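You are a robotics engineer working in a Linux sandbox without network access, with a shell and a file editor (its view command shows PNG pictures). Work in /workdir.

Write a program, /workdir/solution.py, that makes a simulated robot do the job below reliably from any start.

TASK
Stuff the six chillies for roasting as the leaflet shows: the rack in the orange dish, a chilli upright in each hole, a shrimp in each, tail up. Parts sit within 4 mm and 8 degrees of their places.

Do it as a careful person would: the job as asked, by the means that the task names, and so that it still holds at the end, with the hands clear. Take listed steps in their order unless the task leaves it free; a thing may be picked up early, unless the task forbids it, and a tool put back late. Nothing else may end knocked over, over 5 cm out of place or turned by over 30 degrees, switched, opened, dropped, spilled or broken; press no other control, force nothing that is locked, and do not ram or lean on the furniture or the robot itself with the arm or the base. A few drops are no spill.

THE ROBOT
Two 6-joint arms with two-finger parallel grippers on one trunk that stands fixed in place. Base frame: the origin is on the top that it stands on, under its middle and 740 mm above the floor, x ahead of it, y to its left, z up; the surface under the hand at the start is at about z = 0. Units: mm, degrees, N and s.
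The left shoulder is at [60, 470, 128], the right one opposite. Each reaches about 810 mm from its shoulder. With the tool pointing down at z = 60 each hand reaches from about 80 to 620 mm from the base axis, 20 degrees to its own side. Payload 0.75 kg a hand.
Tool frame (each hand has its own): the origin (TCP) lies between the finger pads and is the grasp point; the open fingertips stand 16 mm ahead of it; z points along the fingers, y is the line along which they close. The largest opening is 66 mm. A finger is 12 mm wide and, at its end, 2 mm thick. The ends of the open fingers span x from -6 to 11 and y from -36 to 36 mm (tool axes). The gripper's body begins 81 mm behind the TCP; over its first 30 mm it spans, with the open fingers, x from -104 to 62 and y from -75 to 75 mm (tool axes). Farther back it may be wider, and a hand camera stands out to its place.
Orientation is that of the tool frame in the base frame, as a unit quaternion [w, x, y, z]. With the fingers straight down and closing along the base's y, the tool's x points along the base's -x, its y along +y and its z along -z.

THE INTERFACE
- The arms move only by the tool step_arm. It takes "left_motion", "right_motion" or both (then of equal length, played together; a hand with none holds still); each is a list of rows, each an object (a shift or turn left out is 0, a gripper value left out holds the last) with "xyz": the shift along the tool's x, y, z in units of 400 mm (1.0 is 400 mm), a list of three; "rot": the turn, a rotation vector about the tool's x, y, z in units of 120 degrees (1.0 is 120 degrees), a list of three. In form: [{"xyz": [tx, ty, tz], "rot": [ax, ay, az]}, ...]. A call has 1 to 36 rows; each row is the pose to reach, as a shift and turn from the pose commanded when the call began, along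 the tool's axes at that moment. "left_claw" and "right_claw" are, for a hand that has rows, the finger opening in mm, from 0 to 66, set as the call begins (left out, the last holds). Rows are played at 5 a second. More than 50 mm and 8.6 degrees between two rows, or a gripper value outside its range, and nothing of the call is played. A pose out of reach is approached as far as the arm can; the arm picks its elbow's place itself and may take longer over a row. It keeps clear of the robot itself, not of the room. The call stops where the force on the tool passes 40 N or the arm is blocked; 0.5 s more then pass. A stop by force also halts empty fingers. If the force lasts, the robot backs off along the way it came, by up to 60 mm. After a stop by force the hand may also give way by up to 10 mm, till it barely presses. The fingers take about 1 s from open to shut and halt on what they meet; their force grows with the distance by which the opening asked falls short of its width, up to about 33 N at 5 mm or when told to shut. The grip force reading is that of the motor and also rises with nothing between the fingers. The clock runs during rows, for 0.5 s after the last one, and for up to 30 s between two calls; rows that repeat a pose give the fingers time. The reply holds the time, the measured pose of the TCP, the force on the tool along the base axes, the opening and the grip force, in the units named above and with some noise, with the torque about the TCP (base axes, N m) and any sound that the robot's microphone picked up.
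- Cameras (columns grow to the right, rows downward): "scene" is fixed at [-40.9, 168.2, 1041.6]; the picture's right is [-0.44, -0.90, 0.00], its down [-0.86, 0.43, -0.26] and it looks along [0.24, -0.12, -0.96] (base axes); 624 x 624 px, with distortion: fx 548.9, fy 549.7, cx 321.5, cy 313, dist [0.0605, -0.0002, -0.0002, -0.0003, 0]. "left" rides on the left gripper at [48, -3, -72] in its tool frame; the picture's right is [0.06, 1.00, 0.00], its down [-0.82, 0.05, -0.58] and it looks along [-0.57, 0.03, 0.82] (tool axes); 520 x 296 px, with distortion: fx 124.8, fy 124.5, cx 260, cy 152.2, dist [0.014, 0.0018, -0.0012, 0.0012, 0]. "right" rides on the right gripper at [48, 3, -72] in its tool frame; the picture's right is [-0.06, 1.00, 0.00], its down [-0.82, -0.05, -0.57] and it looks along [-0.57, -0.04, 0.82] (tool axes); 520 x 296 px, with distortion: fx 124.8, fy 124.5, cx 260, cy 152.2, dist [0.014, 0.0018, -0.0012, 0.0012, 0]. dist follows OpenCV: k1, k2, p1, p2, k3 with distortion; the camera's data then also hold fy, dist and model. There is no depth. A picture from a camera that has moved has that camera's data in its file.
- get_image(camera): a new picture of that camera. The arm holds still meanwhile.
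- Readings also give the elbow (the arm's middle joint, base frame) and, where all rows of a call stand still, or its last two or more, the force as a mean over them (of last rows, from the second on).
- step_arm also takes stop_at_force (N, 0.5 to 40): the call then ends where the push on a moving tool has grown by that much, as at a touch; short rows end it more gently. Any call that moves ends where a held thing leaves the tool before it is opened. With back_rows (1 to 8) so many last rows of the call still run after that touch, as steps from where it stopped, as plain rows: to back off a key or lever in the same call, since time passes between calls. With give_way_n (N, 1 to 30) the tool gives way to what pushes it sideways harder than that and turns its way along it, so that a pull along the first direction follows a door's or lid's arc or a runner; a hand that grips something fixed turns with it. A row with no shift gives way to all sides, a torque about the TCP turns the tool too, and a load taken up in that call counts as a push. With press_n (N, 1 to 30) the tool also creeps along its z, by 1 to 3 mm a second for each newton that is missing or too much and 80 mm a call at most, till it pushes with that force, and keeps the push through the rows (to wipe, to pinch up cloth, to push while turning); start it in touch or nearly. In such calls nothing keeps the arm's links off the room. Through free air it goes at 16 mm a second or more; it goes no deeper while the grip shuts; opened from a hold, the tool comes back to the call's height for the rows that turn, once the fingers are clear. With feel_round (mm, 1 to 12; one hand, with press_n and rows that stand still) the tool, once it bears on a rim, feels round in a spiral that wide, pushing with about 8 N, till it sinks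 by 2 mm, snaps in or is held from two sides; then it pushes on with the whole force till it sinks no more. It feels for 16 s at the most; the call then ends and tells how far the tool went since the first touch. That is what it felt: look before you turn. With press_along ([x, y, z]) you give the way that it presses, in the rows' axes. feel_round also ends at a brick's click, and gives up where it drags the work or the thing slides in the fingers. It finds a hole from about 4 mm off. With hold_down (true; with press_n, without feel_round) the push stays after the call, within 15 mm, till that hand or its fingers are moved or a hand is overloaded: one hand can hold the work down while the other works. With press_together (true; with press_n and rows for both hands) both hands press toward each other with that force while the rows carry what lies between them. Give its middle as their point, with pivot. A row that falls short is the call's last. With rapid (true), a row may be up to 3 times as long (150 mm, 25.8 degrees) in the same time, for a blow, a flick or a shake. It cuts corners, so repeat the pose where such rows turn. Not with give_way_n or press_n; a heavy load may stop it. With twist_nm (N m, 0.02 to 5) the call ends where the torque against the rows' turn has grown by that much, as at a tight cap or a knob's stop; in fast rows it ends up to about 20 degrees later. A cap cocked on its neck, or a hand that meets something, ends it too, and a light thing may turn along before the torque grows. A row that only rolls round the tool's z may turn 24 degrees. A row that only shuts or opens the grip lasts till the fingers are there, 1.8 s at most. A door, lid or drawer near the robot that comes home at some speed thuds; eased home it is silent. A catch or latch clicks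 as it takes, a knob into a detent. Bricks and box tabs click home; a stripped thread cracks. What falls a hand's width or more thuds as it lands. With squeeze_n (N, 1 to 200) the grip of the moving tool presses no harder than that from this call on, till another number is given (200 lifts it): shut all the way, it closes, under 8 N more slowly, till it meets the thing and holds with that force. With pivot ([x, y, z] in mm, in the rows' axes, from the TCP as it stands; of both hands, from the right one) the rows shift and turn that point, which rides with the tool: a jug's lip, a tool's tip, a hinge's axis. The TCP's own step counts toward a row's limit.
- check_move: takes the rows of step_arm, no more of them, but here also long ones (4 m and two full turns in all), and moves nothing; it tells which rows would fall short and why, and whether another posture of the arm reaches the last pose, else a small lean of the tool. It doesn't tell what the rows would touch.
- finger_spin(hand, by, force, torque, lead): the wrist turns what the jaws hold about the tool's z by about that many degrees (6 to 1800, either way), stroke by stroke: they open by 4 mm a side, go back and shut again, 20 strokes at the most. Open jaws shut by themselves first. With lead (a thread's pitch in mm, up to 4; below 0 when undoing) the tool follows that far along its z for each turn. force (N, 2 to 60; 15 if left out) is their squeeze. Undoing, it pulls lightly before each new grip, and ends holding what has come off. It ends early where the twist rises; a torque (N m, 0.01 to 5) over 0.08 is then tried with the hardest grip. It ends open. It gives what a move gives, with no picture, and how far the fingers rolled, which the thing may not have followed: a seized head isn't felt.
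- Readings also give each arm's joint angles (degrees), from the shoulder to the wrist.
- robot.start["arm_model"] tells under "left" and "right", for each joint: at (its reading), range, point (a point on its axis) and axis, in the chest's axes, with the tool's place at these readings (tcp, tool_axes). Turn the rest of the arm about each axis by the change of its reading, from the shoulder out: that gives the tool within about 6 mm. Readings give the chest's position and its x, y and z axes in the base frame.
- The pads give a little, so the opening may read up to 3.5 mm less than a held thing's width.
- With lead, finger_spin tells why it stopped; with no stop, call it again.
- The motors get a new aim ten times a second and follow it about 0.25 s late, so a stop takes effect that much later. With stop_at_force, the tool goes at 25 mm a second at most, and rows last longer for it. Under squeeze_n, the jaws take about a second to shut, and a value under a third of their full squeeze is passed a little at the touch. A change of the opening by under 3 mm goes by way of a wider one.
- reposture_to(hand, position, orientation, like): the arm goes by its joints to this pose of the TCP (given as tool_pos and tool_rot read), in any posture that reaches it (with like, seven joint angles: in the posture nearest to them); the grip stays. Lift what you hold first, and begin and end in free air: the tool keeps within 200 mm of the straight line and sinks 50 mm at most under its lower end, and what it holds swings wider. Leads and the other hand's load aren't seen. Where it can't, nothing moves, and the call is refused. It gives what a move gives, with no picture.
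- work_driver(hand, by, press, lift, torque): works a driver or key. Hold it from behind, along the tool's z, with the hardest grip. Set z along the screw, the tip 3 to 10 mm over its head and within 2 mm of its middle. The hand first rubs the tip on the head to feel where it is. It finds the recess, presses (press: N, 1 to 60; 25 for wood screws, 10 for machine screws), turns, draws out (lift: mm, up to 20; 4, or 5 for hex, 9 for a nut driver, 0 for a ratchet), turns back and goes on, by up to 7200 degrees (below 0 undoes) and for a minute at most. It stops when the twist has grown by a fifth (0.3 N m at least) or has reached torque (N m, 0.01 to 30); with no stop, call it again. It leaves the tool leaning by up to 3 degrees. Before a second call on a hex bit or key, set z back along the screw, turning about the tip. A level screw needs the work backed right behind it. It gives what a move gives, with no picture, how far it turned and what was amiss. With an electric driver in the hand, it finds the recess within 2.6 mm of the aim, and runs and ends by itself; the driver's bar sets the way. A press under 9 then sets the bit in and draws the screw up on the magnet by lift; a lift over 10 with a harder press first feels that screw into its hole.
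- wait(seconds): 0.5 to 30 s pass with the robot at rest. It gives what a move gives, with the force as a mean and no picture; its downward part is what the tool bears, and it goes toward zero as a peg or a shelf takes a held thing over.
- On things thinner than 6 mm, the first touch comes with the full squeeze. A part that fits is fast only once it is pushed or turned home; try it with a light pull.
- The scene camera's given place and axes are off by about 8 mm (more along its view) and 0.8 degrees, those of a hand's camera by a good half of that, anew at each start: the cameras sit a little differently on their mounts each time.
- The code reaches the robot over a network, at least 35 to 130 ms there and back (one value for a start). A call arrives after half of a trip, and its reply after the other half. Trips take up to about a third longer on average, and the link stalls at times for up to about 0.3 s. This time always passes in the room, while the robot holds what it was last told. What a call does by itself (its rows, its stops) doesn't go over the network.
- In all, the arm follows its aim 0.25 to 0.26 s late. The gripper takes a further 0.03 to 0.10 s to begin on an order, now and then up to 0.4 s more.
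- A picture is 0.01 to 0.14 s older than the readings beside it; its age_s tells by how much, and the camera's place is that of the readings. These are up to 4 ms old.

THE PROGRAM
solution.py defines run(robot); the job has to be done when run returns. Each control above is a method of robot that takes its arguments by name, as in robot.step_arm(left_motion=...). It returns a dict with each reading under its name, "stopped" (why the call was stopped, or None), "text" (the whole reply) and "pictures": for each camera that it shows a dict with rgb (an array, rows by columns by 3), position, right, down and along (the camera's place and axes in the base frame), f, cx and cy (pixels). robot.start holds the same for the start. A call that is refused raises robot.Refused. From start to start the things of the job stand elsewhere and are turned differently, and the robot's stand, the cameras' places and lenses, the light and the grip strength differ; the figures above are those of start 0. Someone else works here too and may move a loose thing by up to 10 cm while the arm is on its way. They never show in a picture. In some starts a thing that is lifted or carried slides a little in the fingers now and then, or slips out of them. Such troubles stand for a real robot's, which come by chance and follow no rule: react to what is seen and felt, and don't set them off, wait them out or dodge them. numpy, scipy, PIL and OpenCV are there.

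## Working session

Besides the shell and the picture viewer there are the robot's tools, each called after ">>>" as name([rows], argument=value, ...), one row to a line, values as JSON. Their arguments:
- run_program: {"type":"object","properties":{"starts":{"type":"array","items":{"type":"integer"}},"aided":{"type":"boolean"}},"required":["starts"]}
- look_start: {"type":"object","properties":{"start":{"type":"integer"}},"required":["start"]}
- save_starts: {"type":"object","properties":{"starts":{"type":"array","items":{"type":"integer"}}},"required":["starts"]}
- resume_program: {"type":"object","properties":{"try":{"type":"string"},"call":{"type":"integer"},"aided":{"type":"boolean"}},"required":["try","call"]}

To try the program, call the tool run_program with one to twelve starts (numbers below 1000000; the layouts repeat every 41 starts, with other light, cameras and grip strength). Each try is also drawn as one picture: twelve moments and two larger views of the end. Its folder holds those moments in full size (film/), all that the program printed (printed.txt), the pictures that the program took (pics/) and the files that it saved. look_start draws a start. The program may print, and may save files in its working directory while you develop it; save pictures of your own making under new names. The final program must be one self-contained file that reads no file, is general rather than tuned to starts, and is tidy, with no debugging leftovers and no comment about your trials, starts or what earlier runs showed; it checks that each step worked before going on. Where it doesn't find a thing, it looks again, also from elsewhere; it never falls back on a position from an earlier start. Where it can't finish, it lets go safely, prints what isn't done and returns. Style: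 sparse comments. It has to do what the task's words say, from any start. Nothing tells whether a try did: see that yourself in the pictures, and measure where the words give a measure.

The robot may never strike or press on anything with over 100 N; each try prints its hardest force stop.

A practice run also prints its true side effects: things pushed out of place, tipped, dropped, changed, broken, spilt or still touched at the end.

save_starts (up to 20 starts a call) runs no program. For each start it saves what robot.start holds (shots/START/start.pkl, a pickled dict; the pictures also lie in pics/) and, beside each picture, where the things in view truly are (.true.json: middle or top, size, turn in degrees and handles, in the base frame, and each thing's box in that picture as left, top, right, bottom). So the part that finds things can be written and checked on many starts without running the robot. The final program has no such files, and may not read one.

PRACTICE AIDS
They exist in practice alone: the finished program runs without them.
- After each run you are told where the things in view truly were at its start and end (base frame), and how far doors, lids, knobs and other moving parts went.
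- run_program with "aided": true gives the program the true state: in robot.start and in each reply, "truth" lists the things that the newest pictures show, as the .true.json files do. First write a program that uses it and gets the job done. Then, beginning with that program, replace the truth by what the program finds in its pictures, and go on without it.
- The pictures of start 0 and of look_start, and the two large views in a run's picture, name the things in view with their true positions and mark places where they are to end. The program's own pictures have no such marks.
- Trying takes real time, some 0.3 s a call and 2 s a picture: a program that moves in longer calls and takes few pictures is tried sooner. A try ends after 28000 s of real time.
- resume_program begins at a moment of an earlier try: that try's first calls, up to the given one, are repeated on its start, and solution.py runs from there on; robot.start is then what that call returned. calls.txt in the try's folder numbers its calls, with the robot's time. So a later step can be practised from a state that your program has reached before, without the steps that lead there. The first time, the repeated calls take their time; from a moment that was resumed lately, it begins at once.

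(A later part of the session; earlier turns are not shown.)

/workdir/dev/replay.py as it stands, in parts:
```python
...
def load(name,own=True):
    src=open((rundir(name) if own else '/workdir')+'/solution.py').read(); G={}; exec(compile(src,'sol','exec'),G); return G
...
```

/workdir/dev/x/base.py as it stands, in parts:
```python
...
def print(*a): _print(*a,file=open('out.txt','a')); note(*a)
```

>>> run_program(starts=[4,6,8,10,11,13], aided=true)

```text
start 4: the program ran to its end; ended at 3859 s after 2200 calls; force stops 0; side effects: prawn is still touched; picture: runs/027_start4/film.png
truly, at the start (base frame, mm): roasting dish middle [262.0, 23.0, 13.0], turned -102.0 degrees; chilli rack middle [429.0, 18.0, 35.0], turned -88.0 degrees; hollow chilli middle [207.0, 366.0, 21.0], turned -129.0 degrees; whole shrimp middle [253.0, -266.0, 16.0], turned -163.0 degrees; hollow chilli middle [243.0, 255.0, 21.0], turned -143.0 degrees; whole shrimp middle [271.0, -380.0, 16.0], turned -177.0 degrees; hollow chilli middle [277.0, 388.0, 21.0], turned -146.0 degrees; whole shrimp middle [327.0, -255.0, 16.0], turned 180.0 degrees; hollow chilli middle [313.0, 278.0, 21.0], turned -132.0 degrees; whole shrimp middle [344.0, -369.0, 16.0], turned -166.0 degrees; hollow chilli middle [347.0, 411.0, 21.0], turned -130.0 degrees; whole shrimp middle [400.0, -244.0, 16.0], turned -164.0 degrees; hollow chilli middle [383.0, 301.0, 21.0], turned -141.0 degrees; whole shrimp middle [417.0, -358.0, 16.0], turned -175.0 degrees; shrimp board middle [335.0, -312.0, 4.0], turned -81.0 degrees; chilli board middle [295.0, 333.0, 4.0], turned -72.0 degrees
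truly, at the end (base frame, mm): roasting dish middle [262.0, 23.0, 13.0], turned -102.0 degrees; chilli rack middle [267.0, 20.0, 39.0], turned -102.0 degrees; hollow chilli middle [285.0, -43.0, 40.0], turned -103.0 degrees; whole shrimp middle [320.0, 7.0, 66.0], turned -13.0 degrees; hollow chilli middle [252.0, 82.0, 40.0], turned -31.0 degrees; whole shrimp middle [332.0, 63.0, 67.0], turned -13.0 degrees; hollow chilli middle [297.0, 13.0, 40.0], turned -31.0 degrees; whole shrimp middle [308.0, -48.0, 67.0], turned -13.0 degrees; hollow chilli middle [228.0, -30.0, 40.0], turned -65.0 degrees; whole shrimp middle [237.0, 88.0, 72.0], turned 164.0 degrees; hollow chilli middle [239.0, 26.0, 40.0], turned -66.0 degrees; whole shrimp middle [213.0, -25.0, 76.0], turned 166.0 degrees; hollow chilli middle [309.0, 69.0, 40.0], turned 41.0 degrees; whole shrimp middle [221.0, 29.0, 71.0], turned 167.0 degrees; shrimp board middle [335.0, -312.0, 4.0], turned -81.0 degrees; chilli board middle [295.0, 333.0, 4.0], turned -72.0 degrees
", line 2157, in set_right
    self.nestle(hole)
    ~~~~~~~~~~~^^^^^^
  File "solution.py", line 2285, in g
    try: r=f(self,*a,**k)
           ~^^^^^^^^^^^^^
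  File "solution.py", line 2367, in g
    MARKS[len(LOG)-1]=state_of(J); return f(J,*a)
                                          ~^^^^^^
  File "solution.py", line 2036, in nestle
    self.reach(arm, raised(T, 0.3) @ grip, 2, free=False)
    ~~~~~~~~~~^^^^^^^^^^^^^^^^^^^^^^^^^^^^^^^^^^^^^^^^^^^
  File "solution.py", line 2285, in g
    try: r=f(self,*a,**k)
           ~^^^^^^^^^^^^^
  File "solution.py", line 1384, in reach
    self.check(arm, arm.follow(path, **options))
                    ~~~~~~~~~~^^^^^^^^^^^^^^^^^
  File "solution.py", line 295, in follow
    if not self.play(poses[i:i + 36], **options):
           ~~~~~~~~~^^^^^^^^^^^^^^^^^^^^^^^^^^^^
  File "solution.py", line 274, in play
    self.take(self.robot.step_arm(**{self.side + "_motion": rows}, **options))
              ~~~~~~~~~~~~~~~~~~~^^^^^^^^^^^^^^^^^^^^^^^^^^^^^^^^^^^^^^^^^^^^
  File "solution.py", line 2258, in f
    if len(LOG)>LIMIT: raise RuntimeError('call limit')
                       ^^^^^^^^^^^^^^^^^^^^^^^^^^^^^^^^
RuntimeError: call limit

calls 2201 t 3858.9

start 6: the program ran to its end; ended at 3171 s after 1775 calls; force stops 0; side effects: none; picture: runs/027_start6/film.png
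truly, at the start (base frame, mm): roasting dish middle [266.0, 116.0, 13.0], turned -91.0 degrees; chilli rack middle [429.0, 90.0, 35.0], turned -78.0 degrees; hollow chilli middle [259.0, 504.0, 21.0], turned -159.0 degrees; whole shrimp middle [212.0, -125.0, 16.0], turned 165.0 degrees; hollow chilli middle [235.0, 391.0, 21.0], turned -173.0 degrees; whole shrimp middle [166.0, -231.0, 16.0], turned 151.0 degrees; hollow chilli middle [332.0, 489.0, 21.0], turned -176.0 degrees; whole shrimp middle [280.0, -154.0, 16.0], turned 148.0 degrees; hollow chilli middle [307.0, 375.0, 21.0], turned -162.0 degrees; whole shrimp middle [234.0, -260.0, 16.0], turned 162.0 degrees; hollow chilli middle [404.0, 473.0, 21.0], turned -160.0 degrees; whole shrimp middle [348.0, -183.0, 16.0], turned 164.0 degrees; hollow chilli middle [380.0, 360.0, 21.0], turned -171.0 degrees; whole shrimp middle [302.0, -290.0, 16.0], turned 153.0 degrees; shrimp board middle [257.0, -207.0, 4.0], turned -113.0 degrees; chilli board middle [320.0, 432.0, 4.0], turned -102.0 degrees
truly, at the end (base frame, mm): roasting dish middle [266.0, 116.0, 13.0], turned -91.0 degrees; chilli rack middle [265.0, 116.0, 39.0], turned -91.0 degrees; hollow chilli middle [294.0, 58.0, 40.0], turned -19.0 degrees; whole shrimp middle [214.0, 172.0, 67.0], turned 180.0 degrees; hollow chilli middle [295.0, 115.0, 40.0], turned -19.0 degrees; whole shrimp middle [219.0, 115.0, 72.0], turned 179.0 degrees; hollow chilli middle [233.0, 59.0, 40.0], turned -19.0 degrees; whole shrimp middle [211.0, 60.0, 68.0], turned 179.0 degrees; hollow chilli middle [297.0, 172.0, 40.0], turned 161.0 degrees; whole shrimp middle [318.0, 113.0, 68.0], turned -2.0 degrees; hollow chilli middle [236.0, 116.0, 40.0], turned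 -19.0 degrees; whole shrimp middle [317.0, 59.0, 69.0], turned -1.0 degrees; hollow chilli middle [235.0, 173.0, 40.0], turned -19.0 degrees; whole shrimp middle [319.0, 173.0, 68.0], turned -1.0 degrees; chilli board middle [320.0, 432.0, 4.0], turned -102.0 degrees; shrimp board middle [258.0, -208.0, 4.0], turned -113.0 degrees
Not done: the shrimp of hole 1 is crooked; the shrimp of hole 2 is crooked; the shrimp of hole 3 is crooked; the shrimp of hole 4 is crooked; the shrimp of hole 6 is crooked.
calls 1776 t 3170.9

start 8: the program ran to its end; ended at 4047 s after 2184 calls; force stops 0; side effects: none; picture: runs/027_start8/film.png
truly, at the start (base frame, mm): roasting dish middle [285.0, -78.0, 13.0], turned -79.0 degrees; chilli rack middle [451.0, -63.0, 35.0], turned -88.0 degrees; hollow chilli middle [186.0, 328.0, 21.0], turned -175.0 degrees; whole shrimp middle [263.0, -339.0, 16.0], turned 169.0 degrees; hollow chilli middle [132.0, 225.0, 21.0], turned 171.0 degrees; whole shrimp middle [226.0, -448.0, 16.0], turned 155.0 degrees; hollow chilli middle [252.0, 293.0, 21.0], turned 168.0 degrees; whole shrimp middle [333.0, -362.0, 16.0], turned 152.0 degrees; hollow chilli middle [198.0, 191.0, 21.0], turned -178.0 degrees; whole shrimp middle [296.0, -472.0, 16.0], turned 166.0 degrees; hollow chilli middle [317.0, 259.0, 21.0], turned -176.0 degrees; whole shrimp middle [403.0, -386.0, 16.0], turned 168.0 degrees; hollow chilli middle [263.0, 156.0, 21.0], turned 173.0 degrees; whole shrimp middle [366.0, -496.0, 16.0], turned 157.0 degrees; shrimp board middle [314.0, -417.0, 4.0], turned -109.0 degrees; chilli board middle [225.0, 242.0, 4.0], turned -118.0 degrees
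truly, at the end (base frame, mm): roasting dish middle [285.0, -78.0, 13.0], turned -79.0 degrees; chilli rack middle [287.0, -78.0, 39.0], turned -77.0 degrees; hollow chilli middle [316.0, -72.0, 40.0], turned -5.0 degrees; whole shrimp middle [350.0, -121.0, 69.0], turned 13.0 degrees; hollow chilli middle [244.0, -29.0, 40.0], turned -113.0 degrees; whole shrimp middle [247.0, -144.0, 68.0], turned -167.0 degrees; hollow chilli middle [304.0, -16.0, 40.0], turned -41.0 degrees; whole shrimp middle [223.0, -32.0, 70.0], turned -169.0 degrees; hollow chilli middle [329.0, -127.0, 40.0], turned -41.0 degrees; whole shrimp middle [338.0, -66.0, 64.0], turned 13.0 degrees; hollow chilli middle [269.0, -140.0, 40.0], turned -41.0 degrees; whole shrimp middle [240.0, -85.0, 71.0], turned -168.0 degrees; hollow chilli middle [258.0, -84.0, 40.0], turned -42.0 degrees; whole shrimp middle [326.0, -10.0, 68.0], turned 13.0 degrees; shrimp board middle [324.0, -421.0, 4.0], turned -109.0 degrees; chilli board middle [225.0, 242.0, 4.0], turned -118.0 degrees
Setback: the shrimp doesn't stand in its place.
Setback: no way to pick up a shrimp.
Setback: no way to pick up a shrimp.
Setback: no way to pick up a shrimp.
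Setback: no way to pick up a shrimp.
Setback: no way to pick up a shrimp.
Setback: no way to pick up a shrimp.
Setback: no way to pick up a shrimp.
Setback: no way to pick up a shrimp.
Setback: no way to pick up a shrimp.
Setback: no way to pick up a shrimp.
Setback: no way to pick up a shrimp.
Setback: no way to pick up a shrimp.
Setback: no way to pick up a shrimp.
Setback: no way to pick up a shrimp.
Setback: no way to pick up a shrimp.
Setback: no way to pick up a shrimp.
Setback: no way to pick up a shrimp.
Not done: the shrimp of hole 1 is crooked; the shrimp of hole 2 is missing; the shrimp of hole 3 is crooked; the shrimp of hole 4 is crooked; the shrimp of hole 5 is crooked; the shrimp of hole 6 is crooked.
calls 2185 t 4046.8

start 10: the program ran to its end; ended at 3930 s after 2200 calls; force stops 0; side effects: none; picture: runs/027_start10/film.png
truly, at the start (base frame, mm): roasting dish middle [178.0, -76.0, 13.0], turned -98.0 degrees; chilli rack middle [390.0, -95.0, 35.0], turned -94.0 degrees; hollow chilli middle [156.0, 263.0, 21.0], turned -134.0 degrees; whole shrimp middle [212.0, -384.0, 16.0], turned -150.0 degrees; hollow chilli middle [183.0, 150.0, 21.0], turned -148.0 degrees; whole shrimp middle [256.0, -491.0, 16.0], turned -164.0 degrees; hollow chilli middle [227.0, 280.0, 21.0], turned -151.0 degrees; whole shrimp middle [281.0, -356.0, 16.0], turned -167.0 degrees; hollow chilli middle [255.0, 167.0, 21.0], turned -137.0 degrees; whole shrimp middle [324.0, -464.0, 16.0], turned -153.0 degrees; hollow chilli middle [299.0, 298.0, 21.0], turned -135.0 degrees; whole shrimp middle [349.0, -328.0, 16.0], turned -151.0 degrees; hollow chilli middle [327.0, 185.0, 21.0], turned -146.0 degrees; whole shrimp middle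 [393.0, -436.0, 16.0], turned -162.0 degrees; shrimp board middle [303.0, -410.0, 4.0], turned -68.0 degrees; chilli board middle [241.0, 224.0, 4.0], turned -76.0 degrees
truly, at the end (base frame, mm): roasting dish middle [178.0, -76.0, 13.0], turned -98.0 degrees; chilli rack middle [176.0, -74.0, 39.0], turned -98.0 degrees; hollow chilli middle [146.0, -70.0, 40.0], turned -170.0 degrees; whole shrimp middle [228.0, -82.0, 68.0], turned -9.0 degrees; hollow chilli middle [156.0, -14.0, 40.0], turned -134.0 degrees; whole shrimp middle [236.0, -27.0, 68.0], turned -8.0 degrees; hollow chilli middle [198.0, -135.0, 40.0], turned -134.0 degrees; whole shrimp middle [220.0, -138.0, 69.0], turned -9.0 degrees; hollow chilli middle [206.0, -79.0, 40.0], turned -134.0 degrees; whole shrimp middle [114.0, -122.0, 66.0], turned 172.0 degrees; hollow chilli middle [138.0, -127.0, 40.0], turned -134.0 degrees; whole shrimp middle [137.0, -11.0, 71.0], turned 171.0 degrees; hollow chilli middle [214.0, -22.0, 40.0], turned -133.0 degrees; whole shrimp middle [123.0, -65.0, 66.0], turned 172.0 degrees; chilli board middle [241.0, 224.0, 4.0], turned -76.0 degrees; shrimp board middle [303.0, -410.0, 4.0], turned -68.0 degrees
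Setback: the rack isn't seen.
Setback: no way to grip the shrimp from above.
Setback: no way to grip the shrimp from above.
Setback: no way to grip the shrimp from above.
Setback: no way to grip the shrimp from above.
Setback: no way to grip the shrimp from above.
Setback: no way to grip the shrimp from above.
Setback: no way to grip the shrimp from above.
Setback: no way to grip the shrimp from above.
Setback: no way to grip the shrimp from above.
Setback: no way to grip the shrimp from above.
Setback: no way to grip the shrimp from above.
Setback: no way to grip the shrimp from above.
Setback: no way to grip the shrimp from above.
Setback: no way to grip the shrimp from above.
Setback: no way to grip the shrimp from above.
Setback: no way to grip the shrimp from above.
Setback: the rack isn't seen.
Setback: the rack isn't seen.
Setback: the rack isn't seen.
Setback: the rack isn't where it was.
ile "solution.py", line 2009, in regrip
    self.close_on(plan.arm, part, plan.grip, part.kind.top, self.see_rack)
    ~~~~~~~~~~~~~^^^^^^^^^^^^^^^^^^^^^^^^^^^^^^^^^^^^^^^^^^^^^^^^^^^^^^^^^
  File "solution.py", line 2285, in g
    try: r=f(self,*a,**k)
           ~^^^^^^^^^^^^^
  File "solution.py", line 1636, in close_on
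    self.travel(arm, arm.solve(raised(part.T @ entry, HOVER), 1.0))
    ~~~~~~~~~~~^^^^^^^^^^^^^^^^^^^^^^^^^^^^^^^^^^^^^^^^^^^^^^^^^^^^
  File "solution.py", line 2285, in g
    try: r=f(self,*a,**k)
           ~^^^^^^^^^^^^^
  File "solution.py", line 1378, in travel
    self.check(arm, arm.follow(route, rest=2))
                    ~~~~~~~~~~^^^^^^^^^^^^^^^
  File "solution.py", line 295, in follow
    if not self.play(poses[i:i + 36], **options):
           ~~~~~~~~~^^^^^^^^^^^^^^^^^^^^^^^^^^^^
  File "solution.py", line 274, in play
    self.take(self.robot.step_arm(**{self.side + "_motion": rows}, **options))
              ~~~~~~~~~~~~~~~~~~~^^^^^^^^^^^^^^^^^^^^^^^^^^^^^^^^^^^^^^^^^^^^
  File "solution.py", line 2258, in f
    if len(LOG)>LIMIT: raise RuntimeError('call limit')
                       ^^^^^^^^^^^^^^^^^^^^^^^^^^^^^^^^
RuntimeError: call limit

calls 2201 t 3930.2

start 11: the program ran to its end; ended at 3884 s after 2200 calls; force stops 0; side effects: none; picture: runs/027_start11/film.png
truly, at the start (base frame, mm): roasting dish middle [247.0, 16.0, 13.0], turned -94.0 degrees; chilli rack middle [411.0, -13.0, 35.0], turned -100.0 degrees; hollow chilli middle [257.0, 344.0, 21.0], turned -138.0 degrees; whole shrimp middle [209.0, -256.0, 16.0], turned -174.0 degrees; hollow chilli middle [275.0, 229.0, 21.0], turned -152.0 degrees; whole shrimp middle [206.0, -372.0, 16.0], turned 172.0 degrees; hollow chilli middle [330.0, 355.0, 21.0], turned -155.0 degrees; whole shrimp middle [283.0, -258.0, 16.0], turned 169.0 degrees; hollow chilli middle [348.0, 241.0, 21.0], turned -141.0 degrees; whole shrimp middle [280.0, -374.0, 16.0], turned -177.0 degrees; hollow chilli middle [403.0, 367.0, 21.0], turned -139.0 degrees; whole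 shrimp middle [357.0, -260.0, 16.0], turned -175.0 degrees; hollow chilli middle [421.0, 252.0, 21.0], turned -150.0 degrees; whole shrimp middle [354.0, -376.0, 16.0], turned 174.0 degrees; chilli board middle [339.0, 298.0, 4.0], turned -81.0 degrees; shrimp board middle [281.0, -316.0, 4.0], turned -92.0 degrees
truly, at the end (base frame, mm): roasting dish middle [247.0, 16.0, 13.0], turned -94.0 degrees; chilli rack middle [243.0, 16.0, 39.0], turned -93.0 degrees; hollow chilli middle [213.0, 18.0, 40.0], turned -57.0 degrees; whole shrimp middle [296.0, 14.0, 68.0], turned -1.0 degrees; hollow chilli middle [216.0, 75.0, 40.0], turned -22.0 degrees; whole shrimp middle [186.0, -40.0, 66.0], turned 177.0 degrees; hollow chilli middle [269.0, -43.0, 40.0], turned -129.0 degrees; whole shrimp middle [193.0, 76.0, 67.0], turned 176.0 degrees; hollow chilli middle [277.0, 71.0, 40.0], turned 161.0 degrees; whole shrimp middle [287.0, -45.0, 71.0], turned -3.0 degrees; hollow chilli middle [210.0, -40.0, 40.0], turned -128.0 degrees; whole shrimp middle [189.0, 19.0, 67.0], turned 177.0 degrees; hollow chilli middle [274.0, 14.0, 40.0], turned -55.0 degrees; whole shrimp middle [299.0, 70.0, 68.0], turned -1.0 degrees; chilli board middle [339.0, 298.0, 4.0], turned -81.0 degrees; shrimp board middle [283.0, -315.0, 4.0], turned -92.0 degrees
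Setback: the rack isn't where it was.
Setback: the fingers missed the shrimp.
Setback: the fingers missed the shrimp.
Setback: the fingers missed the shrimp.
Setback: the rack isn't seen.
Setback: the rack isn't where it was.
Setback: the rack isn't where it was.
Setback: the rack isn't where it was.
Setback: the rack isn't where it was.
^^^^^^^^^^^^^
  File "solution.py", line 2285, in g
    try: r=f(self,*a,**k)
           ~^^^^^^^^^^^^^
  File "solution.py", line 2367, in g
    MARKS[len(LOG)-1]=state_of(J); return f(J,*a)
                                          ~^^^^^^
  File "solution.py", line 2081, in inspect
    view = self.glance(arm, target, 140, away + turn + 180, away + turn, slant, 13)
  File "solution.py", line 1443, in glance
    self.travel(arm, q)
    ~~~~~~~~~~~^^^^^^^^
  File "solution.py", line 2285, in g
    try: r=f(self,*a,**k)
           ~^^^^^^^^^^^^^
  File "solution.py", line 1378, in travel
    self.check(arm, arm.follow(route, rest=2))
                    ~~~~~~~~~~^^^^^^^^^^^^^^^
  File "solution.py", line 295, in follow
    if not self.play(poses[i:i + 36], **options):
           ~~~~~~~~~^^^^^^^^^^^^^^^^^^^^^^^^^^^^
  File "solution.py", line 274, in play
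    self.take(self.robot.step_arm(**{self.side + "_motion": rows}, **options))
              ~~~~~~~~~~~~~~~~~~~^^^^^^^^^^^^^^^^^^^^^^^^^^^^^^^^^^^^^^^^^^^^
  File "solution.py", line 2258, in f
    if len(LOG)>LIMIT: raise RuntimeError('call limit')
                       ^^^^^^^^^^^^^^^^^^^^^^^^^^^^^^^^
RuntimeError: call limit

calls 2201 t 3883.8

start 13: the program ran to its end; ended at 3820 s after 2200 calls; force stops 0; side effects: prawn is still touched; picture: runs/027_start13/film.png
truly, at the start (base frame, mm): roasting dish middle [188.0, 21.0, 13.0], turned -99.0 degrees; chilli rack middle [359.0, -24.0, 35.0], turned -97.0 degrees; hollow chilli middle [225.0, 369.0, 21.0], turned -128.0 degrees; whole shrimp middle [247.0, -234.0, 16.0], turned 172.0 degrees; hollow chilli middle [264.0, 260.0, 21.0], turned -142.0 degrees; whole shrimp middle [215.0, -345.0, 16.0], turned 158.0 degrees; hollow chilli middle [295.0, 394.0, 21.0], turned -145.0 degrees; whole shrimp middle [318.0, -254.0, 16.0], turned 155.0 degrees; hollow chilli middle [334.0, 284.0, 21.0], turned -131.0 degrees; whole shrimp middle [286.0, -366.0, 16.0], turned 169.0 degrees; hollow chilli middle [364.0, 419.0, 21.0], turned -129.0 degrees; whole shrimp middle [389.0, -275.0, 16.0], turned 171.0 degrees; hollow chilli middle [404.0, 309.0, 21.0], turned -140.0 degrees; whole shrimp middle [357.0, -386.0, 16.0], turned 160.0 degrees; chilli board middle [314.0, 339.0, 4.0], turned -70.0 degrees; chilli leaflet middle [613.0, 128.0, 133.0], turned -89.0 degrees
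truly, at the end (base frame, mm): roasting dish middle [188.0, 21.0, 13.0], turned -99.0 degrees; chilli rack middle [183.0, 20.0, 39.0], turned -99.0 degrees; hollow chilli middle [214.0, 15.0, 40.0], turned -63.0 degrees; whole shrimp middle [226.0, -43.0, 69.0], turned -8.0 degrees; hollow chilli middle [205.0, -41.0, 40.0], turned -135.0 degrees; whole shrimp middle [121.0, -26.0, 65.0], turned 171.0 degrees; hollow chilli middle [223.0, 72.0, 40.0], turned 153.0 degrees; whole shrimp middle [138.0, 28.0, 75.0], turned 169.0 degrees; hollow chilli middle [162.0, 81.0, 40.0], turned -99.0 degrees; whole shrimp middle [236.0, 13.0, 68.0], turned -8.0 degrees; hollow chilli middle [155.0, 25.0, 40.0], turned -99.0 degrees; whole shrimp middle [140.0, 83.0, 68.0], turned 172.0 degrees; hollow chilli middle [145.0, -31.0, 40.0], turned 153.0 degrees; whole shrimp middle [245.0, 69.0, 67.0], turned -9.0 degrees; shrimp board middle [298.0, -308.0, 4.0], turned -106.0 degrees; chilli board middle [314.0, 339.0, 4.0], turned -70.0 degrees
Setback: no way to grip the shrimp from above.
Setback: no way to grip the shrimp from above.
Setback: no way to grip the shrimp from above.
Setback: no way to grip the shrimp from above.
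Setback: no way to grip the shrimp from above.
Setback: the rack isn't seen.
Setback: the rack isn't where it was.
Setback: the rack isn't where it was.
Setback: the rack isn't where it was.
Setback: the rack isn't seen.
Setback: the rack isn't seen.
e_of(J); return f(J,*a)
                                          ~^^^^^^
  File "solution.py", line 2035, in nestle
    self.reach(arm, raised(T, 4) @ grip, 3, 0.8, head)
    ~~~~~~~~~~^^^^^^^^^^^^^^^^^^^^^^^^^^^^^^^^^^^^^^^^
  File "solution.py", line 2285, in g
    try: r=f(self,*a,**k)
           ~^^^^^^^^^^^^^
  File "solution.py", line 1386, in reach
    self.check(arm, arm.settle(T, within, point))
                    ~~~~~~~~~~^^^^^^^^^^^^^^^^^^
  File "solution.py", line 332, in settle
    if not self.follow([self.q + np.linalg.solve(J.T @ J + 0.05 * np.eye(6), J.T @ miss())]):
           ~~~~~~~~~~~^^^^^^^^^^^^^^^^^^^^^^^^^^^^^^^^^^^^^^^^^^^^^^^^^^^^^^^^^^^^^^^^^^^^^^
  File "solution.py", line 295, in follow
    if not self.play(poses[i:i + 36], **options):
           ~~~~~~~~~^^^^^^^^^^^^^^^^^^^^^^^^^^^^
  File "solution.py", line 274, in play
    self.take(self.robot.step_arm(**{self.side + "_motion": rows}, **options))
              ~~~~~~~~~~~~~~~~~~~^^^^^^^^^^^^^^^^^^^^^^^^^^^^^^^^^^^^^^^^^^^^
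  File "solution.py", line 2258, in f
    if len(LOG)>LIMIT: raise RuntimeError('call limit')
                       ^^^^^^^^^^^^^^^^^^^^^^^^^^^^^^^^
RuntimeError: call limit

calls 2201 t 3819.9
```

```bash
cd /workdir; grep -E "#insp|#misfit|nestle|nudge_rack|SETBACK in (fill|set_r|seat)" runs/027_start6/trace.txt | grep -v "SETBACK in nestle" | sed -E 's/ +/ /g; s/\|\| C\[[^]]*\]//; s/ h\[.*//' | cut -c1-120 | head -150
```

```text
 83 155s #misfit 1.95 R0,-2,0
 106 195s #insp 2 R0,-2,0 C t0 z40  aim [0. 0.]
 127 236s #insp 1 R0,-2,0 C t1 z40  aim [0. 0.]
 147 273s #insp 0 R0,-2,0 C t4 z40  aim [0. 0.]
 174 317s #insp 5 R0,-2,0 C t0 z40  aim [0. 0.]
 197 360s #insp 4 R0,-2,0 C t6 z40  aim [0. 0.]
 218 399s #insp 3 R0,-2,0 C t4 z40  aim [0. 0.]
 224 415s #misfit 2.00 R0,-2,0
 252 464s #insp 0 R0,-2,0 C t2 z40 | S t12 spin8 out3.9 sd-7.9 z69  S[-11.6 -1.9 8.1] c[ 4.6 8. -0.7] r-2.8
 274 505s #insp 1 R0,-2,0 C t1 z40 | S t13 spin-3 out2.9 sd-3.9 z71  S[-13.8 -2.5 -7.1] c[2.9 3. 2.9] r-3.1
 297 546s #insp 2 R0,-2,0 C t1 z40 | S t13 spin3 out2.9 sd-6.9 z70  S[-12.8 -1.9 1.7] c[2.9 6.8 1.3] r-2.2
 323 594s #insp 3 R0,-3,0 C t5 z40 | S t15 spin142 out-39.1 sd7.1 z69  S[ -7.9 -19.4 139.6] c[-38.7 7.1 -0.6] r-13.8
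 323 594s nestle 3
 348 642s #insp 3 R1,-2,0 C t0 z40 | S t5 spin1 out6.0 sd0.9 z69  S[2.6 3.2 1.1] c[ 5.8 1. -0.7] r2.2
 371 686s #insp 4 R1,-2,0 C t5 z40 | S t13 spin142 out-39.2 sd13.1 z67  S[-18.7 -6.9 141.3] c[-39.2 12.1 -3. ] r-4.5
 371 686s nestle 4
 394 733s #insp 4 R1,-2,0 C t0 z40 | S t7 spin0 out6.0 sd0.9 z68  S[-0.4 7.4 -0.3] c[ 5.7 0.3 -1.6] r6.3
 422 777s #insp 5 R1,-2,0 C t3 z40 | S t13 spin-151 out-32.7 sd-15.7 z70  S[ -5. 15.7 -150.3] c[-33.4 -16.2 0.3] r10.6
 422 777s nestle 5
 448 831s #insp 5 R1,-2,0 C t4 z40 | S t4 spin0 out1.1 sd-4.2 z70  S[ 3.9 -4.4 -1.3] c[ 0.6 -5.2 1.6] r-1.1
 454 848s #misfit 2.29 R1,-2,0
 454 848s nudge_rack
 478 888s #misfit 0.68 R0,0,0
 482 894s #insp 0 R0,0,0 C t5 z40 | S t15 spin9 out4.9 sd-8.9 z68  S[-12.9 5.1 10.7] c[ 5.1 8.8 -2.5] r2.7
 486 903s #insp 1 R0,0,0 C t4 z40 | S t14 spin-3 out4.9 sd-3.9 z69  S[-13.2 2.5 -1.7] c[ 4.6 4. -0.5] r1.7
 490 912s #insp 2 R0,0,0 C t5 z40 | S t15 spin6 out2.8 sd-8.9 z69  S[-14.2 -1.1 6.8] c[ 2.3 8.2 -1.6] r-1.2
 494 922s #insp 3 R0,0,0 C t3 z40 | S t9 spin3 out5.0 sd-2.1 z68  S[3.6 7.8 2.7] c[ 5.8 -1.5 -2.1] r6.4
 498 932s #insp 4 R0,0,0 C t3 z40 | S t10 spin1 out6.1 sd-3.1 z67  S[ 3.8 6.2 -0.9] c[ 6. -2.9 -2.2] r3.9
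 504 944s #insp 5 R0,0,0 C t6 z40 | S t9 spin1 out3.1 sd-7.1 z69  S[10.4 2.1 1.4] c[ 3.3 -5.5 -0.9] r2.5
 504 944s nestle 0
 526 981s #insp 0 R0,0,0 C t6 z40 | S t6 spin-1 out-1.0 sd0.2 z72  S[-0. -3.9 -0.6] c[-2.2 -0.5 1.7] r2.3
 526 981s nestle 1
 551 1022s #insp 1 R0,0,0 C t5 z40 | S t5 spin0 out-1.0 sd-0.8 z72  S[-1.2 -6.3 0.2] c[-2.2 0.3 1.7] r-0.4
 551 1022s nestle 2
 576 1063s #insp 2 R-1,0,-1 C t0 z40 | S t5 spin13 out3.8 sd-5.7 z69  S[ 0.1 3.6 13. ] c[ 2.9 5.7 -1.3] r3.3
 576 1063s nestle 2
 598 1102s #insp 2 R-1,0,-1 C t0 z40 | S t7 spin-4 out6.1 sd2.2 z68  S[-0.5 7.3 -4.3] c[ 5.7 -2.5 -1.7] r6.2
 598 1102s nestle 2
 620 1140s #insp 2 R-1,0,-1 C t6 z40 | S t6 spin0 out-3.0 sd-0.5 z72  S[-0.4 -5. -0.4] c[-2.6 0.5 2.1] r2.3
 620 1140s nestle 2
 642 1175s #insp 2 R-1,0,-1 C t0 z40 | S t5 spin0 out6.0 sd0.2 z69  S[-1. 6.2 -0.7] c[ 5.6 -1. -0.9] r4.6
 642 1175s nestle 3
 664 1210s #insp 3 R-1,0,-1 C t1 z40 | S t8 spin2 out6.0 sd1.8 z68  S[3.6 7.8 2.6] c[ 6. 2.3 -1.7] r6.5
 664 1210s nestle 3
 684 1244s #insp 3 R-1,0,-1 C t4 z40 | S t4 spin-1 out-0.9 sd-1.4 z71  S[ 0.1 -3.6 0. ] c[-0.2 -1. 2.5] r1.2
 684 1244s nestle 4
 705 1279s #insp 4 R0,0,-1 C t6 z40 | S t3 spin-1 out1.0 sd0.7 z70  S[ 2.5 0.9 -1.2] c[0.8 0.2 1.2] r7.5
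 705 1279s nestle 5
 726 1313s #insp 5 R0,0,-1 C t4 z40 | S t1 spin-2 out2.0 sd-0.3 z70  S[ 0.8 -1.8 -2.4] c[ 1.3 -0.1 1. ] r3.4
 732 1330s #misfit 1.84 R0,0,-1
 736 1336s #insp 0 R0,0,-1 C t1 z40 | S t5 spin0 out6.1 sd1.1 z68  S[1.7 5.9 0.1] c[ 6.2 -0.9 -1.3] r4.2
 740 1346s #insp 1 R0,0,-1 C t1 z40 | S t4 spin1 out5.0 sd0.2 z69  S[-1. 4.6 0.8] c[ 5.7 -0.8 -0.8] r2.8
 744 1355s #insp 2 R0,0,-1 C t1 z40 | S t6 spin0 out6.0 sd0.2 z68  S[ 0.5 6.6 -0.2] c[ 6.5 -0.5 -1.2] r4.2
 748 1364s #insp 3 R0,0,-1 C t3 z40 | S t3 spin-1 out1.1 sd-1.4 z71  S[-1.3 -3.5 -1.9] c[ 0.9 -1.7 1.8] r-0.2
 752 1374s #insp 4 R0,0,-1 C t5 z40 | S t8 spin-1 out2.1 sd-3.3 z70  S[ 6.4 1.9 -2.4] c[ 1.8 -3.3 0.3] r6.7
 756 1383s #insp 5 R0,0,-1 C t4 z40 | S t1 spin-2 out2.0 sd-0.3 z70  S[-1.6 0.1 -3. ] c[ 1.4 -0.6 0.8] r5.4
 756 1383s nestle 0
 778 1422s #insp 0 R0,0,-1 C t2 z40 | S t2 spin0 out2.1 sd1.3 z71  S[-0.2 -2.1 0.1] c[ 1.8 -1.8 0.4] r-0.8
 778 1422s nestle 1
 805 1466s #insp 1 R0,0,-1 C t0 z40 | S t7 spin1 out6.0 sd-0.9 z68  S[0.2 7.4 0.5] c[ 6.2 0.5 -1.6] r5.9
 805 1466s nestle 1
 828 1506s #insp 1 R0,0,-1 C t0 z40 | S t4 spin0 out5.1 sd1.2 z69  S[0.6 4.5 0.1] c[ 5.8 -1.2 -0.8] r2.9
 828 1506s nestle 1
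 851 1548s #insp 1 R0,0,-1 C t3 z40 | S t3 spin0 out1.1 sd2.3 z71  S[ 0.4 -3.1 -0.3] c[-0.1 -2.4 0.7] r-0.5
 851 1548s nestle 2
 876 1589s #insp 2 R0,-1,-1 C t5 z40 | S t5 spin0 out-1.0 sd-0.6 z71  S[ 0.4 -3.3 0. ] c[-0.9 -0.3 1.7] r1.4
 876 1589s nestle 4
 900 1626s #insp 4 R0,-1,-1 C t2 z40 | S t8 spin-1 out6.0 sd-0.1 z68  S[-0.3 6.7 -1.2] c[ 5.9 1. -2. ] r5.2
 900 1626s nestle 4
 926 1665s #insp 4 R0,-1,-1 C t5 z40 | S t5 spin1 out-2.0 sd0.6 z72  S[-2.2 -5.7 -0.7] c[-1.7 0.2 2.2] r0.2
 932 1682s #misfit 1.53 R0,-1,-1
 936 1688s #insp 0 R0,-1,-1 C t1 z40 | S t4 spin0 out6.1 sd1.1 z69  S[0.6 4.4 0.4] c[ 6. -1.7 -0.9] r2.4
 940 1698s #insp 1 R0,-1,-1 C t1 z40 | S t5 spin0 out6.1 sd1.1 z68  S[0.7 5.5 0.3] c[ 6.1 -1.5 -1.1] r3.8
 944 1706s #insp 2 R0,-1,-1 C t0 z40 | S t7 spin0 out6.0 sd-0.8 z68  S[1.4 6.8 0.3] c[ 6.3 0.3 -1.4] r5.3
 948 1716s #insp 3 R0,-1,-1 C t0 z40 | S t6 spin0 out6.1 sd-1.2 z68  S[ 0. 4.6 -1.1] c[ 5.8 -1. -0.6] r3.7
 952 1725s #insp 4 R0,-1,-1 C t5 z40 | S t5 spin1 out-2.0 sd0.6 z72  S[-3.4 -5.6 -1.1] c[-1.4 -0.2 2.7] r0.2
 956 1735s #insp 5 R0,-1,-1 C t0 z40 | S t7 spin0 out6.0 sd-0.1 z68  S[-0.8 6.9 -0.1] c[ 5.5 -0.2 -1.5] r5.8
 956 1735s nestle 0
 981 1776s #insp 0 R0,-1,-1 C t5 z40 | S t5 spin0 out-0.0 sd-1.7 z72  S[ 0.1 -4.6 -0.1] c[-1.1 0.7 1.5] r0.1
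 981 1776s nestle 1
1008 1821s #insp 1 R0,-1,-1 C t2 z40 | S t1 spin-1 out1.9 sd-2.7 z70  S[-0.7 -1.5 -1.2] c[1.2 2.3 0.2] r-0.7
1008 1821s nestle 2
1030 1860s #insp 2 R0,-1,-1 C t5 z40 | S t5 spin0 out-1.9 sd2.5 z72  S[ 1.1 -6.7 -0.1] c[-2.5 -2.6 1.8] r-1.0
1030 1860s nestle 2
1059 1902s #insp 2 R0,-1,-1 C t2 z40 | S t9 spin0 out6.0 sd-1.8 z67  S[1.5 9.5 0.1] c[ 6.4 2.3 -2.3] r7.1
1059 1902s nestle 2
1083 1942s #insp 2 R0,-1,-1 C t2 z40 | S t2 spin0 out3.9 sd-2.7 z70  S[-0.1 2.4 -0.5] c[4.2 2.3 0.1] r2.9
1083 1942s nestle 3
1104 1976s #insp 3 R0,-1,-1 C t5 z40 | S t5 spin1 out-2.1 sd2.5 z71  S[-3.7 -5. 0.4] c[-1.9 2.9 2.1] r0.4
1104 1976s nestle 3
1125 2013s #insp 3 R0,-1,-1 C t4 z40 | S t1 spin1 out2.0 sd-0.3 z70  S[1.8 1.5 1.4] c[2.3 0.5 1.6] r5.7
1125 2013s nestle 5
1151 2053s #insp 5 R1,-1,-1 C t4 z40 | S t4 spin0 out0.0 sd0.7 z71  S[-2.7 -4. -2. ] c[ 0.3 -0.3 1.9] r0.1
1157 2070s #misfit 1.31 R1,-1,-1
1161 2076s #insp 0 R1,-1,-1 C t1 z40 | S t4 spin0 out5.0 sd-0.9 z69  S[1.9 4.8 0.4] c[ 5.9 0.8 -0.7] r2.7
1165 2085s #insp 1 R1,-1,-1 C t2 z40 | S t7 spin0 out6.0 sd-0.9 z68  S[2. 6.9 0.6] c[ 6.8 1.5 -1.5] r4.3
1169 2094s #insp 2 R1,-1,-1 C t2 z40 | S t5 spin0 out6.0 sd-0.8 z68  S[ 1.1 5.3 -0.5] c[ 6.3 1.1 -0.9] r2.8
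1173 2104s #insp 3 R1,-1,-1 C t4 z40 | S t2 spin1 out3.0 sd0.7 z70  S[0.3 1.3 0.6] c[3.1 1.1 0.7] r4.7
1177 2113s #insp 4 R1,-1,-1 C t0 z40 | S t8 spin0 out6.0 sd0.9 z68  S[-1.6 8.4 -1. ] c[ 5.1 -0.3 -1.4] r7.6
1181 2123s #insp 5 R1,-1,-1 C t4 z40 | S t4 spin0 out0.0 sd0.7 z71  S[-3.5 -3.9 -2.4] c[ 0.4 -0.5 1.9] r0.3
1181 2123s nestle 0
1211 2170s #insp 0 R1,-1,-1 C t1 z40 | S t8 spin1 out5.0 sd-0.9 z68  S[1.7 8.4 1.2] c[ 6. 1.3 -1.8] r6.6
1211 2170s nestle 0
1231 2203s #insp 0 R0,-1,0 C t6 z40 | S t6 spin-1 out-1.9 sd2.2 z72  S[-0.5 -8.1 -1. ] c[-3.6 -2.5 2.2] r-1.1
1231 2203s nestle 0
1253 2237s #insp 0 R0,-1,0 C t0 z40 | S t4 spin0 out6.0 sd0.1 z69  S[-0.4 4. 0.1] c[ 5.8 0. -0.7] r2.2
1253 2237s nestle 1
1278 2277s #insp 1 R0,-1,0 C t4 z40 | S t4 spin-1 out-1.0 sd-0.8 z71  S[ 0.4 -3.2 -0.6] c[-0.2 1.1 1.8] r1.2
1278 2277s nestle 2
1300 2316s #insp 2 R0,-1,0 C t1 z40 | S t9 spin2 out5.0 sd-2.9 z67  S[1.3 9.5 2.4] c[ 5.4 3.3 -2.6] r8.0
1300 2316s nestle 2
1326 2358s #insp 2 R0,-1,0 C t6 z40 | S t6 spin-1 out-3.0 sd-2.8 z72  S[-0.7 -4.6 -0.3] c[-1.7 2.8 2.3] r1.7
1326 2358s nestle 2
1346 2393s #insp 2 R0,-1,0 C t0 z40 | S t5 spin-1 out5.0 sd1.1 z69  S[-0.3 5.8 -0.4] c[ 5.8 -1. -0.9] r4.4
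1346 2393s nestle 4
1367 2429s #insp 4 R0,-1,0 C t3 z40 | S t3 spin0 out1.0 sd-0.2 z71  S[-2.5 -3.9 -0.4] c[0.8 0.2 1.5] r-0.4
1373 2445s #misfit 0.84 R0,-1,0
1377 2452s #insp 0 R0,-1,0 C t1 z40 | S t4 spin-1 out6.0 sd0.1 z69  S[0.3 4.5 0.1] c[ 6.1 0.3 -0.8] r2.7
1381 2461s #insp 1 R0,-1,0 C t1 z40 | S t6 spin-1 out6.0 sd-0.9 z68  S[0. 5.5 0.2] c[ 6.2 0.5 -1. ] r4.1
1385 2470s #insp 2 R0,-1,0 C t0 z40 | S t5 spin0 out5.0 sd1.1 z69  S[0.7 5.1 0.2] c[ 5.9 -0.6 -0.9] r3.7
1389 2480s #insp 3 R0,-1,0 C t2 z40 | S t9 spin-1 out6.0 sd-1.1 z67  S[ 0.7 7.1 -0.2] c[ 6.4 -0. -2.2] r4.7
1393 2490s #insp 4 R0,-1,0 C t3 z40 | S t3 spin0 out1.0 sd-0.2 z71  S[-2.8 -3.9 -1.1] c[0.9 0. 1.8] r-0.4
1397 2499s #insp 5 R0,-1,0 C t1 z40 | S t4 spin0 out6.0 sd-0.1 z69  S[-0.7 3. -0.7] c[ 5.5 0.5 -0.5] r1.7
1397 2499s nestle 0
1419 2538s #insp 0 R0,-1,0 C t1 z40 | S t4 spin0 out6.0 sd-1.9 z69  S[0.5 4.8 0.5] c[ 5.9 1.8 -0.7] r3.1
1419 2538s nestle 0
1441 2577s #insp 0 R0,-1,0 C t5 z40 | S t5 spin-1 out-1.0 sd-1.8 z72  S[-0.4 -4.7 -0.5] c[-2. 1.5 1.8] r1.0
1441 2577s nestle 1
1464 2614s #insp 1 R-2,-1,0 C t4 z40 | S t4 spin0 out0.0 sd0.2 z71  S[ 1.4 -3.3 0.1] c[-0.4 0.5 1.7] r0.7
1464 2614s nestle 2
1491 2657s #insp 2 R-1,-1,0 C t4 z40 | S t4 spin-1 out-1.0 sd-1.8 z71  S[-0.1 -3.4 -0.5] c[-0.1 1.6 1.7] r1.0
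1491 2657s nestle 3
1511 2690s #insp 3 R-1,-1,0 C t6 z40 | S t5 spin-1 out-0.0 sd0.8 z70  S[-5.3 0.3 -1.3] c[0.5 1.2 2. ] r7.4
1511 2690s nestle 5
1536 2732s #insp 5 R0,-1,0 C t6 z40 | S t6 spin1 out-4.0 sd1.8 z72  S[-0.7 -7.4 0.4] c[-3.4 2.1 2.9] r0.1
1536 2732s nestle 5
1562 2774s #insp 5 R0,-1,0 C t6 z40 | S t6 spin0 out-2.0 sd-0.2 z72  S[-2.9 -5.6 -1.1] c[-1.9 -0.8 2.3] r1.0
1568 2790s #misfit 0.76 R0,-1,0
1572 2797s #insp 0 R0,-1,0 C t0 z40 | S t3 spin0 out5.0 sd-1.9 z69  S[1.3 3.5 0.1] c[ 5.6 1.5 -0.5] r2.0
1576 2806s #insp 1 R0,-1,0 C t2 z40 | S t9 spin0 out6.0 sd-0.9 z67  S[1.8 8.1 0.9] c[ 6.8 1.4 -1.7] r5.5
1580 2815s #insp 2 R0,-1,0 C t2 z40 | S t9 spin0 out6.0 sd-0.9 z67  S[ 1.4 8.9 -0.5] c[ 6.6 0.6 -2.1] r6.4
1584 2825s #insp 3 R0,-1,0 C t6 z40 | S t6 spin0 out-0.0 sd0.8 z70  S[-5.4 0.7 -0.8] c[0. 1.5 1.2] r8.4
1588 2835s #insp 4 R0,-1,0 C t1 z40 | S t7 spin0 out6.0 sd0.9 z68  S[-0.7 7.1 0.2] c[ 5.8 1.2 -1.4] r5.8
1592 2844s #insp 5 R0,-1,0 C t6 z40 | S t6 spin0 out-2.0 sd-0.2 z72  S[-2.7 -6.3 -1.2] c[-1.7 -1. 2.4] r0.1
1592 2844s nestle 0
1611 2880s #insp 0 R0,-1,0 C t0 z40 | S t4 spin0 out5.0 sd-1.9 z69  S[-0.4 4.6 0.4] c[ 5.8 1.7 -0.9] r2.9
1611 2880s nestle 0
1631 2913s #insp 0 R0,-1,0 C t4 z40 | S t4 spin0 out-0.0 sd-0.8 z71  S[ 0.4 -3.9 -0. ] c[-0.2 0.6 1.7] r0.2
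1631 2913s nestle 1
1657 2954s #insp 1 R-2,0,0 C t3 z40 | S t2 spin-1 out1.0 sd2.2 z71  S[ 0.5 -4.3 -1.1] c[-0.2 -2.2 0.6] r-1.9
```

```bash
cd /workdir && python3 - <<'EOF'
import pickle,numpy as np
L=pickle.load(open('runs/027_start6/log.pkl','rb'))
for i in range(526,556):
    n,k,d=L[i]; T=d.get('truth')
    print(i,n,round(d.get('t',0),1),None if T is None else [(t['centre'],t['tilt']) for t in T if t['name'][0]=='w'][:3])
EOF
sed -n '/ 526 .*nestle 0\|^ 526.*nestle 1/,/^ 551/p' runs/027_start6/trace.txt | cut -c1-170 | head -40
```

```text
526 get_image 0 [([215.0, 176.0, 68.0], 9), ([213.0, 120.0, 67.0], 11), ([215.0, 67.0, 69.0], 9)]
527 step_arm 987.9 [([215.0, 176.0, 68.0], 9), ([213.0, 120.0, 67.0], 11), ([215.0, 67.0, 69.0], 9)]
528 get_image 0 [([215.0, 176.0, 68.0], 9), ([213.0, 120.0, 67.0], 11), ([215.0, 67.0, 69.0], 9)]
529 step_arm 989.3 [([215.0, 176.0, 68.0], 9), ([213.0, 120.0, 67.0], 11), ([215.0, 67.0, 69.0], 9)]
530 step_arm 990.7 [([215.0, 176.0, 68.0], 9), ([213.0, 120.0, 67.0], 11), ([215.0, 67.0, 69.0], 9)]
531 step_arm 992.0 [([215.0, 176.0, 68.0], 9), ([213.0, 120.0, 67.0], 11), ([215.0, 67.0, 69.0], 9)]
532 step_arm 993.0 [([215.0, 176.0, 68.0], 9), ([213.0, 120.0, 67.0], 11), ([215.0, 67.0, 69.0], 9)]
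533 step_arm 996.0 [([215.0, 176.0, 68.0], 9), ([213.0, 120.0, 67.0], 11), ([215.0, 67.0, 69.0], 9)]
534 step_arm 997.1 [([215.0, 176.0, 68.0], 9), ([213.0, 120.0, 67.0], 11), ([215.0, 67.0, 69.0], 9)]
535 step_arm 998.1 [([215.0, 176.0, 68.0], 9), ([213.0, 120.0, 67.0], 11), ([215.0, 67.0, 69.0], 9)]
536 step_arm 999.2 [([215.0, 176.0, 68.0], 9), ([213.0, 120.0, 67.0], 11), ([215.0, 67.0, 69.0], 9)]
537 step_arm 1000.2 [([215.0, 176.0, 68.0], 9), ([213.0, 120.0, 67.0], 11), ([215.0, 67.0, 69.0], 9)]
538 step_arm 1001.2 [([215.0, 176.0, 68.0], 9), ([213.0, 120.0, 67.0], 11), ([215.0, 67.0, 69.0], 9)]
539 step_arm 1003.3 [([215.0, 176.0, 68.0], 9), ([213.0, 120.0, 67.0], 11), ([215.0, 67.0, 69.0], 9)]
540 step_arm 1004.3 [([214.0, 176.0, 68.0], 10), ([213.0, 120.0, 67.0], 11), ([215.0, 67.0, 69.0], 9)]
541 step_arm 1006.1 [([214.0, 176.0, 67.0], 10), ([212.0, 120.0, 67.0], 11), ([215.0, 67.0, 68.0], 9)]
542 step_arm 1007.0 [([214.0, 176.0, 67.0], 10), ([212.0, 120.0, 67.0], 11), ([215.0, 67.0, 68.0], 9)]
543 step_arm 1008.0 [([214.0, 176.0, 67.0], 10), ([212.0, 120.0, 67.0], 11), ([215.0, 67.0, 68.0], 9)]
544 step_arm 1009.2 [([214.0, 176.0, 67.0], 10), ([212.0, 120.0, 67.0], 11), ([215.0, 67.0, 68.0], 9)]
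545 step_arm 1010.7 [([214.0, 176.0, 67.0], 10), ([212.0, 120.0, 67.0], 11), ([215.0, 67.0, 68.0], 9)]
546 step_arm 1012.5 [([214.0, 176.0, 67.0], 10), ([212.0, 120.0, 67.0], 11), ([215.0, 67.0, 68.0], 9)]
547 step_arm 1013.8 [([214.0, 176.0, 67.0], 10), ([212.0, 120.0, 67.0], 11), ([215.0, 67.0, 68.0], 9)]
548 step_arm 1017.2 [([214.0, 176.0, 67.0], 10), ([212.0, 120.0, 67.0], 11), ([215.0, 67.0, 68.0], 9)]
549 get_image 0 [([214.0, 176.0, 67.0], 10), ([212.0, 120.0, 67.0], 11), ([215.0, 67.0, 68.0], 9)]
550 step_arm 1021.9 [([214.0, 176.0, 67.0], 10), ([212.0, 120.0, 67.0], 11), ([215.0, 67.0, 68.0], 9)]
551 get_image 0 [([214.0, 176.0, 67.0], 10), ([212.0, 120.0, 67.0], 11), ([215.0, 67.0, 68.0], 9)]
552 step_arm 1028.7 [([214.0, 176.0, 67.0], 10), ([212.0, 120.0, 67.0], 11), ([215.0, 67.0, 68.0], 9)]
553 get_image 0 [([214.0, 176.0, 67.0], 10), ([212.0, 120.0, 67.0], 11), ([215.0, 67.0, 68.0], 9)]
554 step_arm 1030.1 [([214.0, 176.0, 67.0], 10), ([212.0, 120.0, 67.0], 11), ([215.0, 67.0, 68.0], 9)]
555 step_arm 1031.5 [([214.0, 176.0, 67.0], 10), ([212.0, 120.0, 67.0], 11), ([215.0, 67.0, 68.0], 9)]
 526   981s  nestle 1
 526   981s   regrip <shrimp 1 [323.3 118.1  69. ]> _
 526   981s    plan_regrip Plan(-3,left,<shrimp 1 [323.3 118.1  69. ]>) 0.8s
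 526   981s    close_on left <shrimp 1 [323.3 118.1  69. ]> @[ 1.1  0.  60. ] _ _
 527   988s     travel left [  49.    9.   95.   12.   70. -138.] 0.1s
 528   988s     look left [309.  124.2 145.4] ra[ 5.8 -0.6 -0.4] sh  0.0s
 529   989s     grip 32 -> 31.9
 530   991s     reach [308.1 125.4 116.9] miss [-0.7  1.4 -0.5] F [-0.7 -0.1 -0.5] o 31.9
 532   993s     reach [308.1 125.4  96.9] miss [-0.4 -0.4 -0.5] F [-0.8  2.2 -0.2] o 31.9
 533   996s     grip 0 15 -> 13.1
 534   997s   reach [303.9 117.5 102. ] miss [-0.1 -0.5  0.8] F [-2.5  2.6 -0.5] o 13.1
 538  1001s   reach [298.8 114.7 102.1] miss [-0.7 -0.3  0.1] F [ 1.9 -3.   0.1] o 13.1
 540  1004s   reach [285.6 115.1 100.1] miss [-0.6 -0.  -0.1] F [ 1.3 -1.6 -0.7] o 13.1
 543  1008s   reach [298.8 114.7 101.1] miss [-0.1  0.6 -0.1] F [-1.8  1.6 -0.6] o 13.1
 544  1009s   reach [298.8 114.7  97.4] miss [ 0.5 -0.2  0.8] F [0.4 0.1 0.6] o 13.1
 544  1009s   release left 1
 545  1011s    grip 30 -> 30.4
 545  1011s    withdraw left
 546  1012s  fill shrimp 1
 546  1012s    inspect 1
 546  1012s     confirm left rack
 547  1014s     grip 66 -> 66.0
 548  1017s     travel left [ 42.   4. 102.  27.  66. -74.] 0.0s
 549  1017s     look left [306.7 135.3 161.2] ra[ 5.6 -0.4 -0.5] sh[ 4.1 -0.7 -0.2]  0.0s
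 550  1022s     travel left [ 67.   6. 103. -27.  63.  72.] 0.1s
 551  1022s     look left [293.9 115.1 145.6] ch ra[ 5.5 -0.5 -0.5] sh[ 4.1 -0.7 -0.2]  0.0s
```

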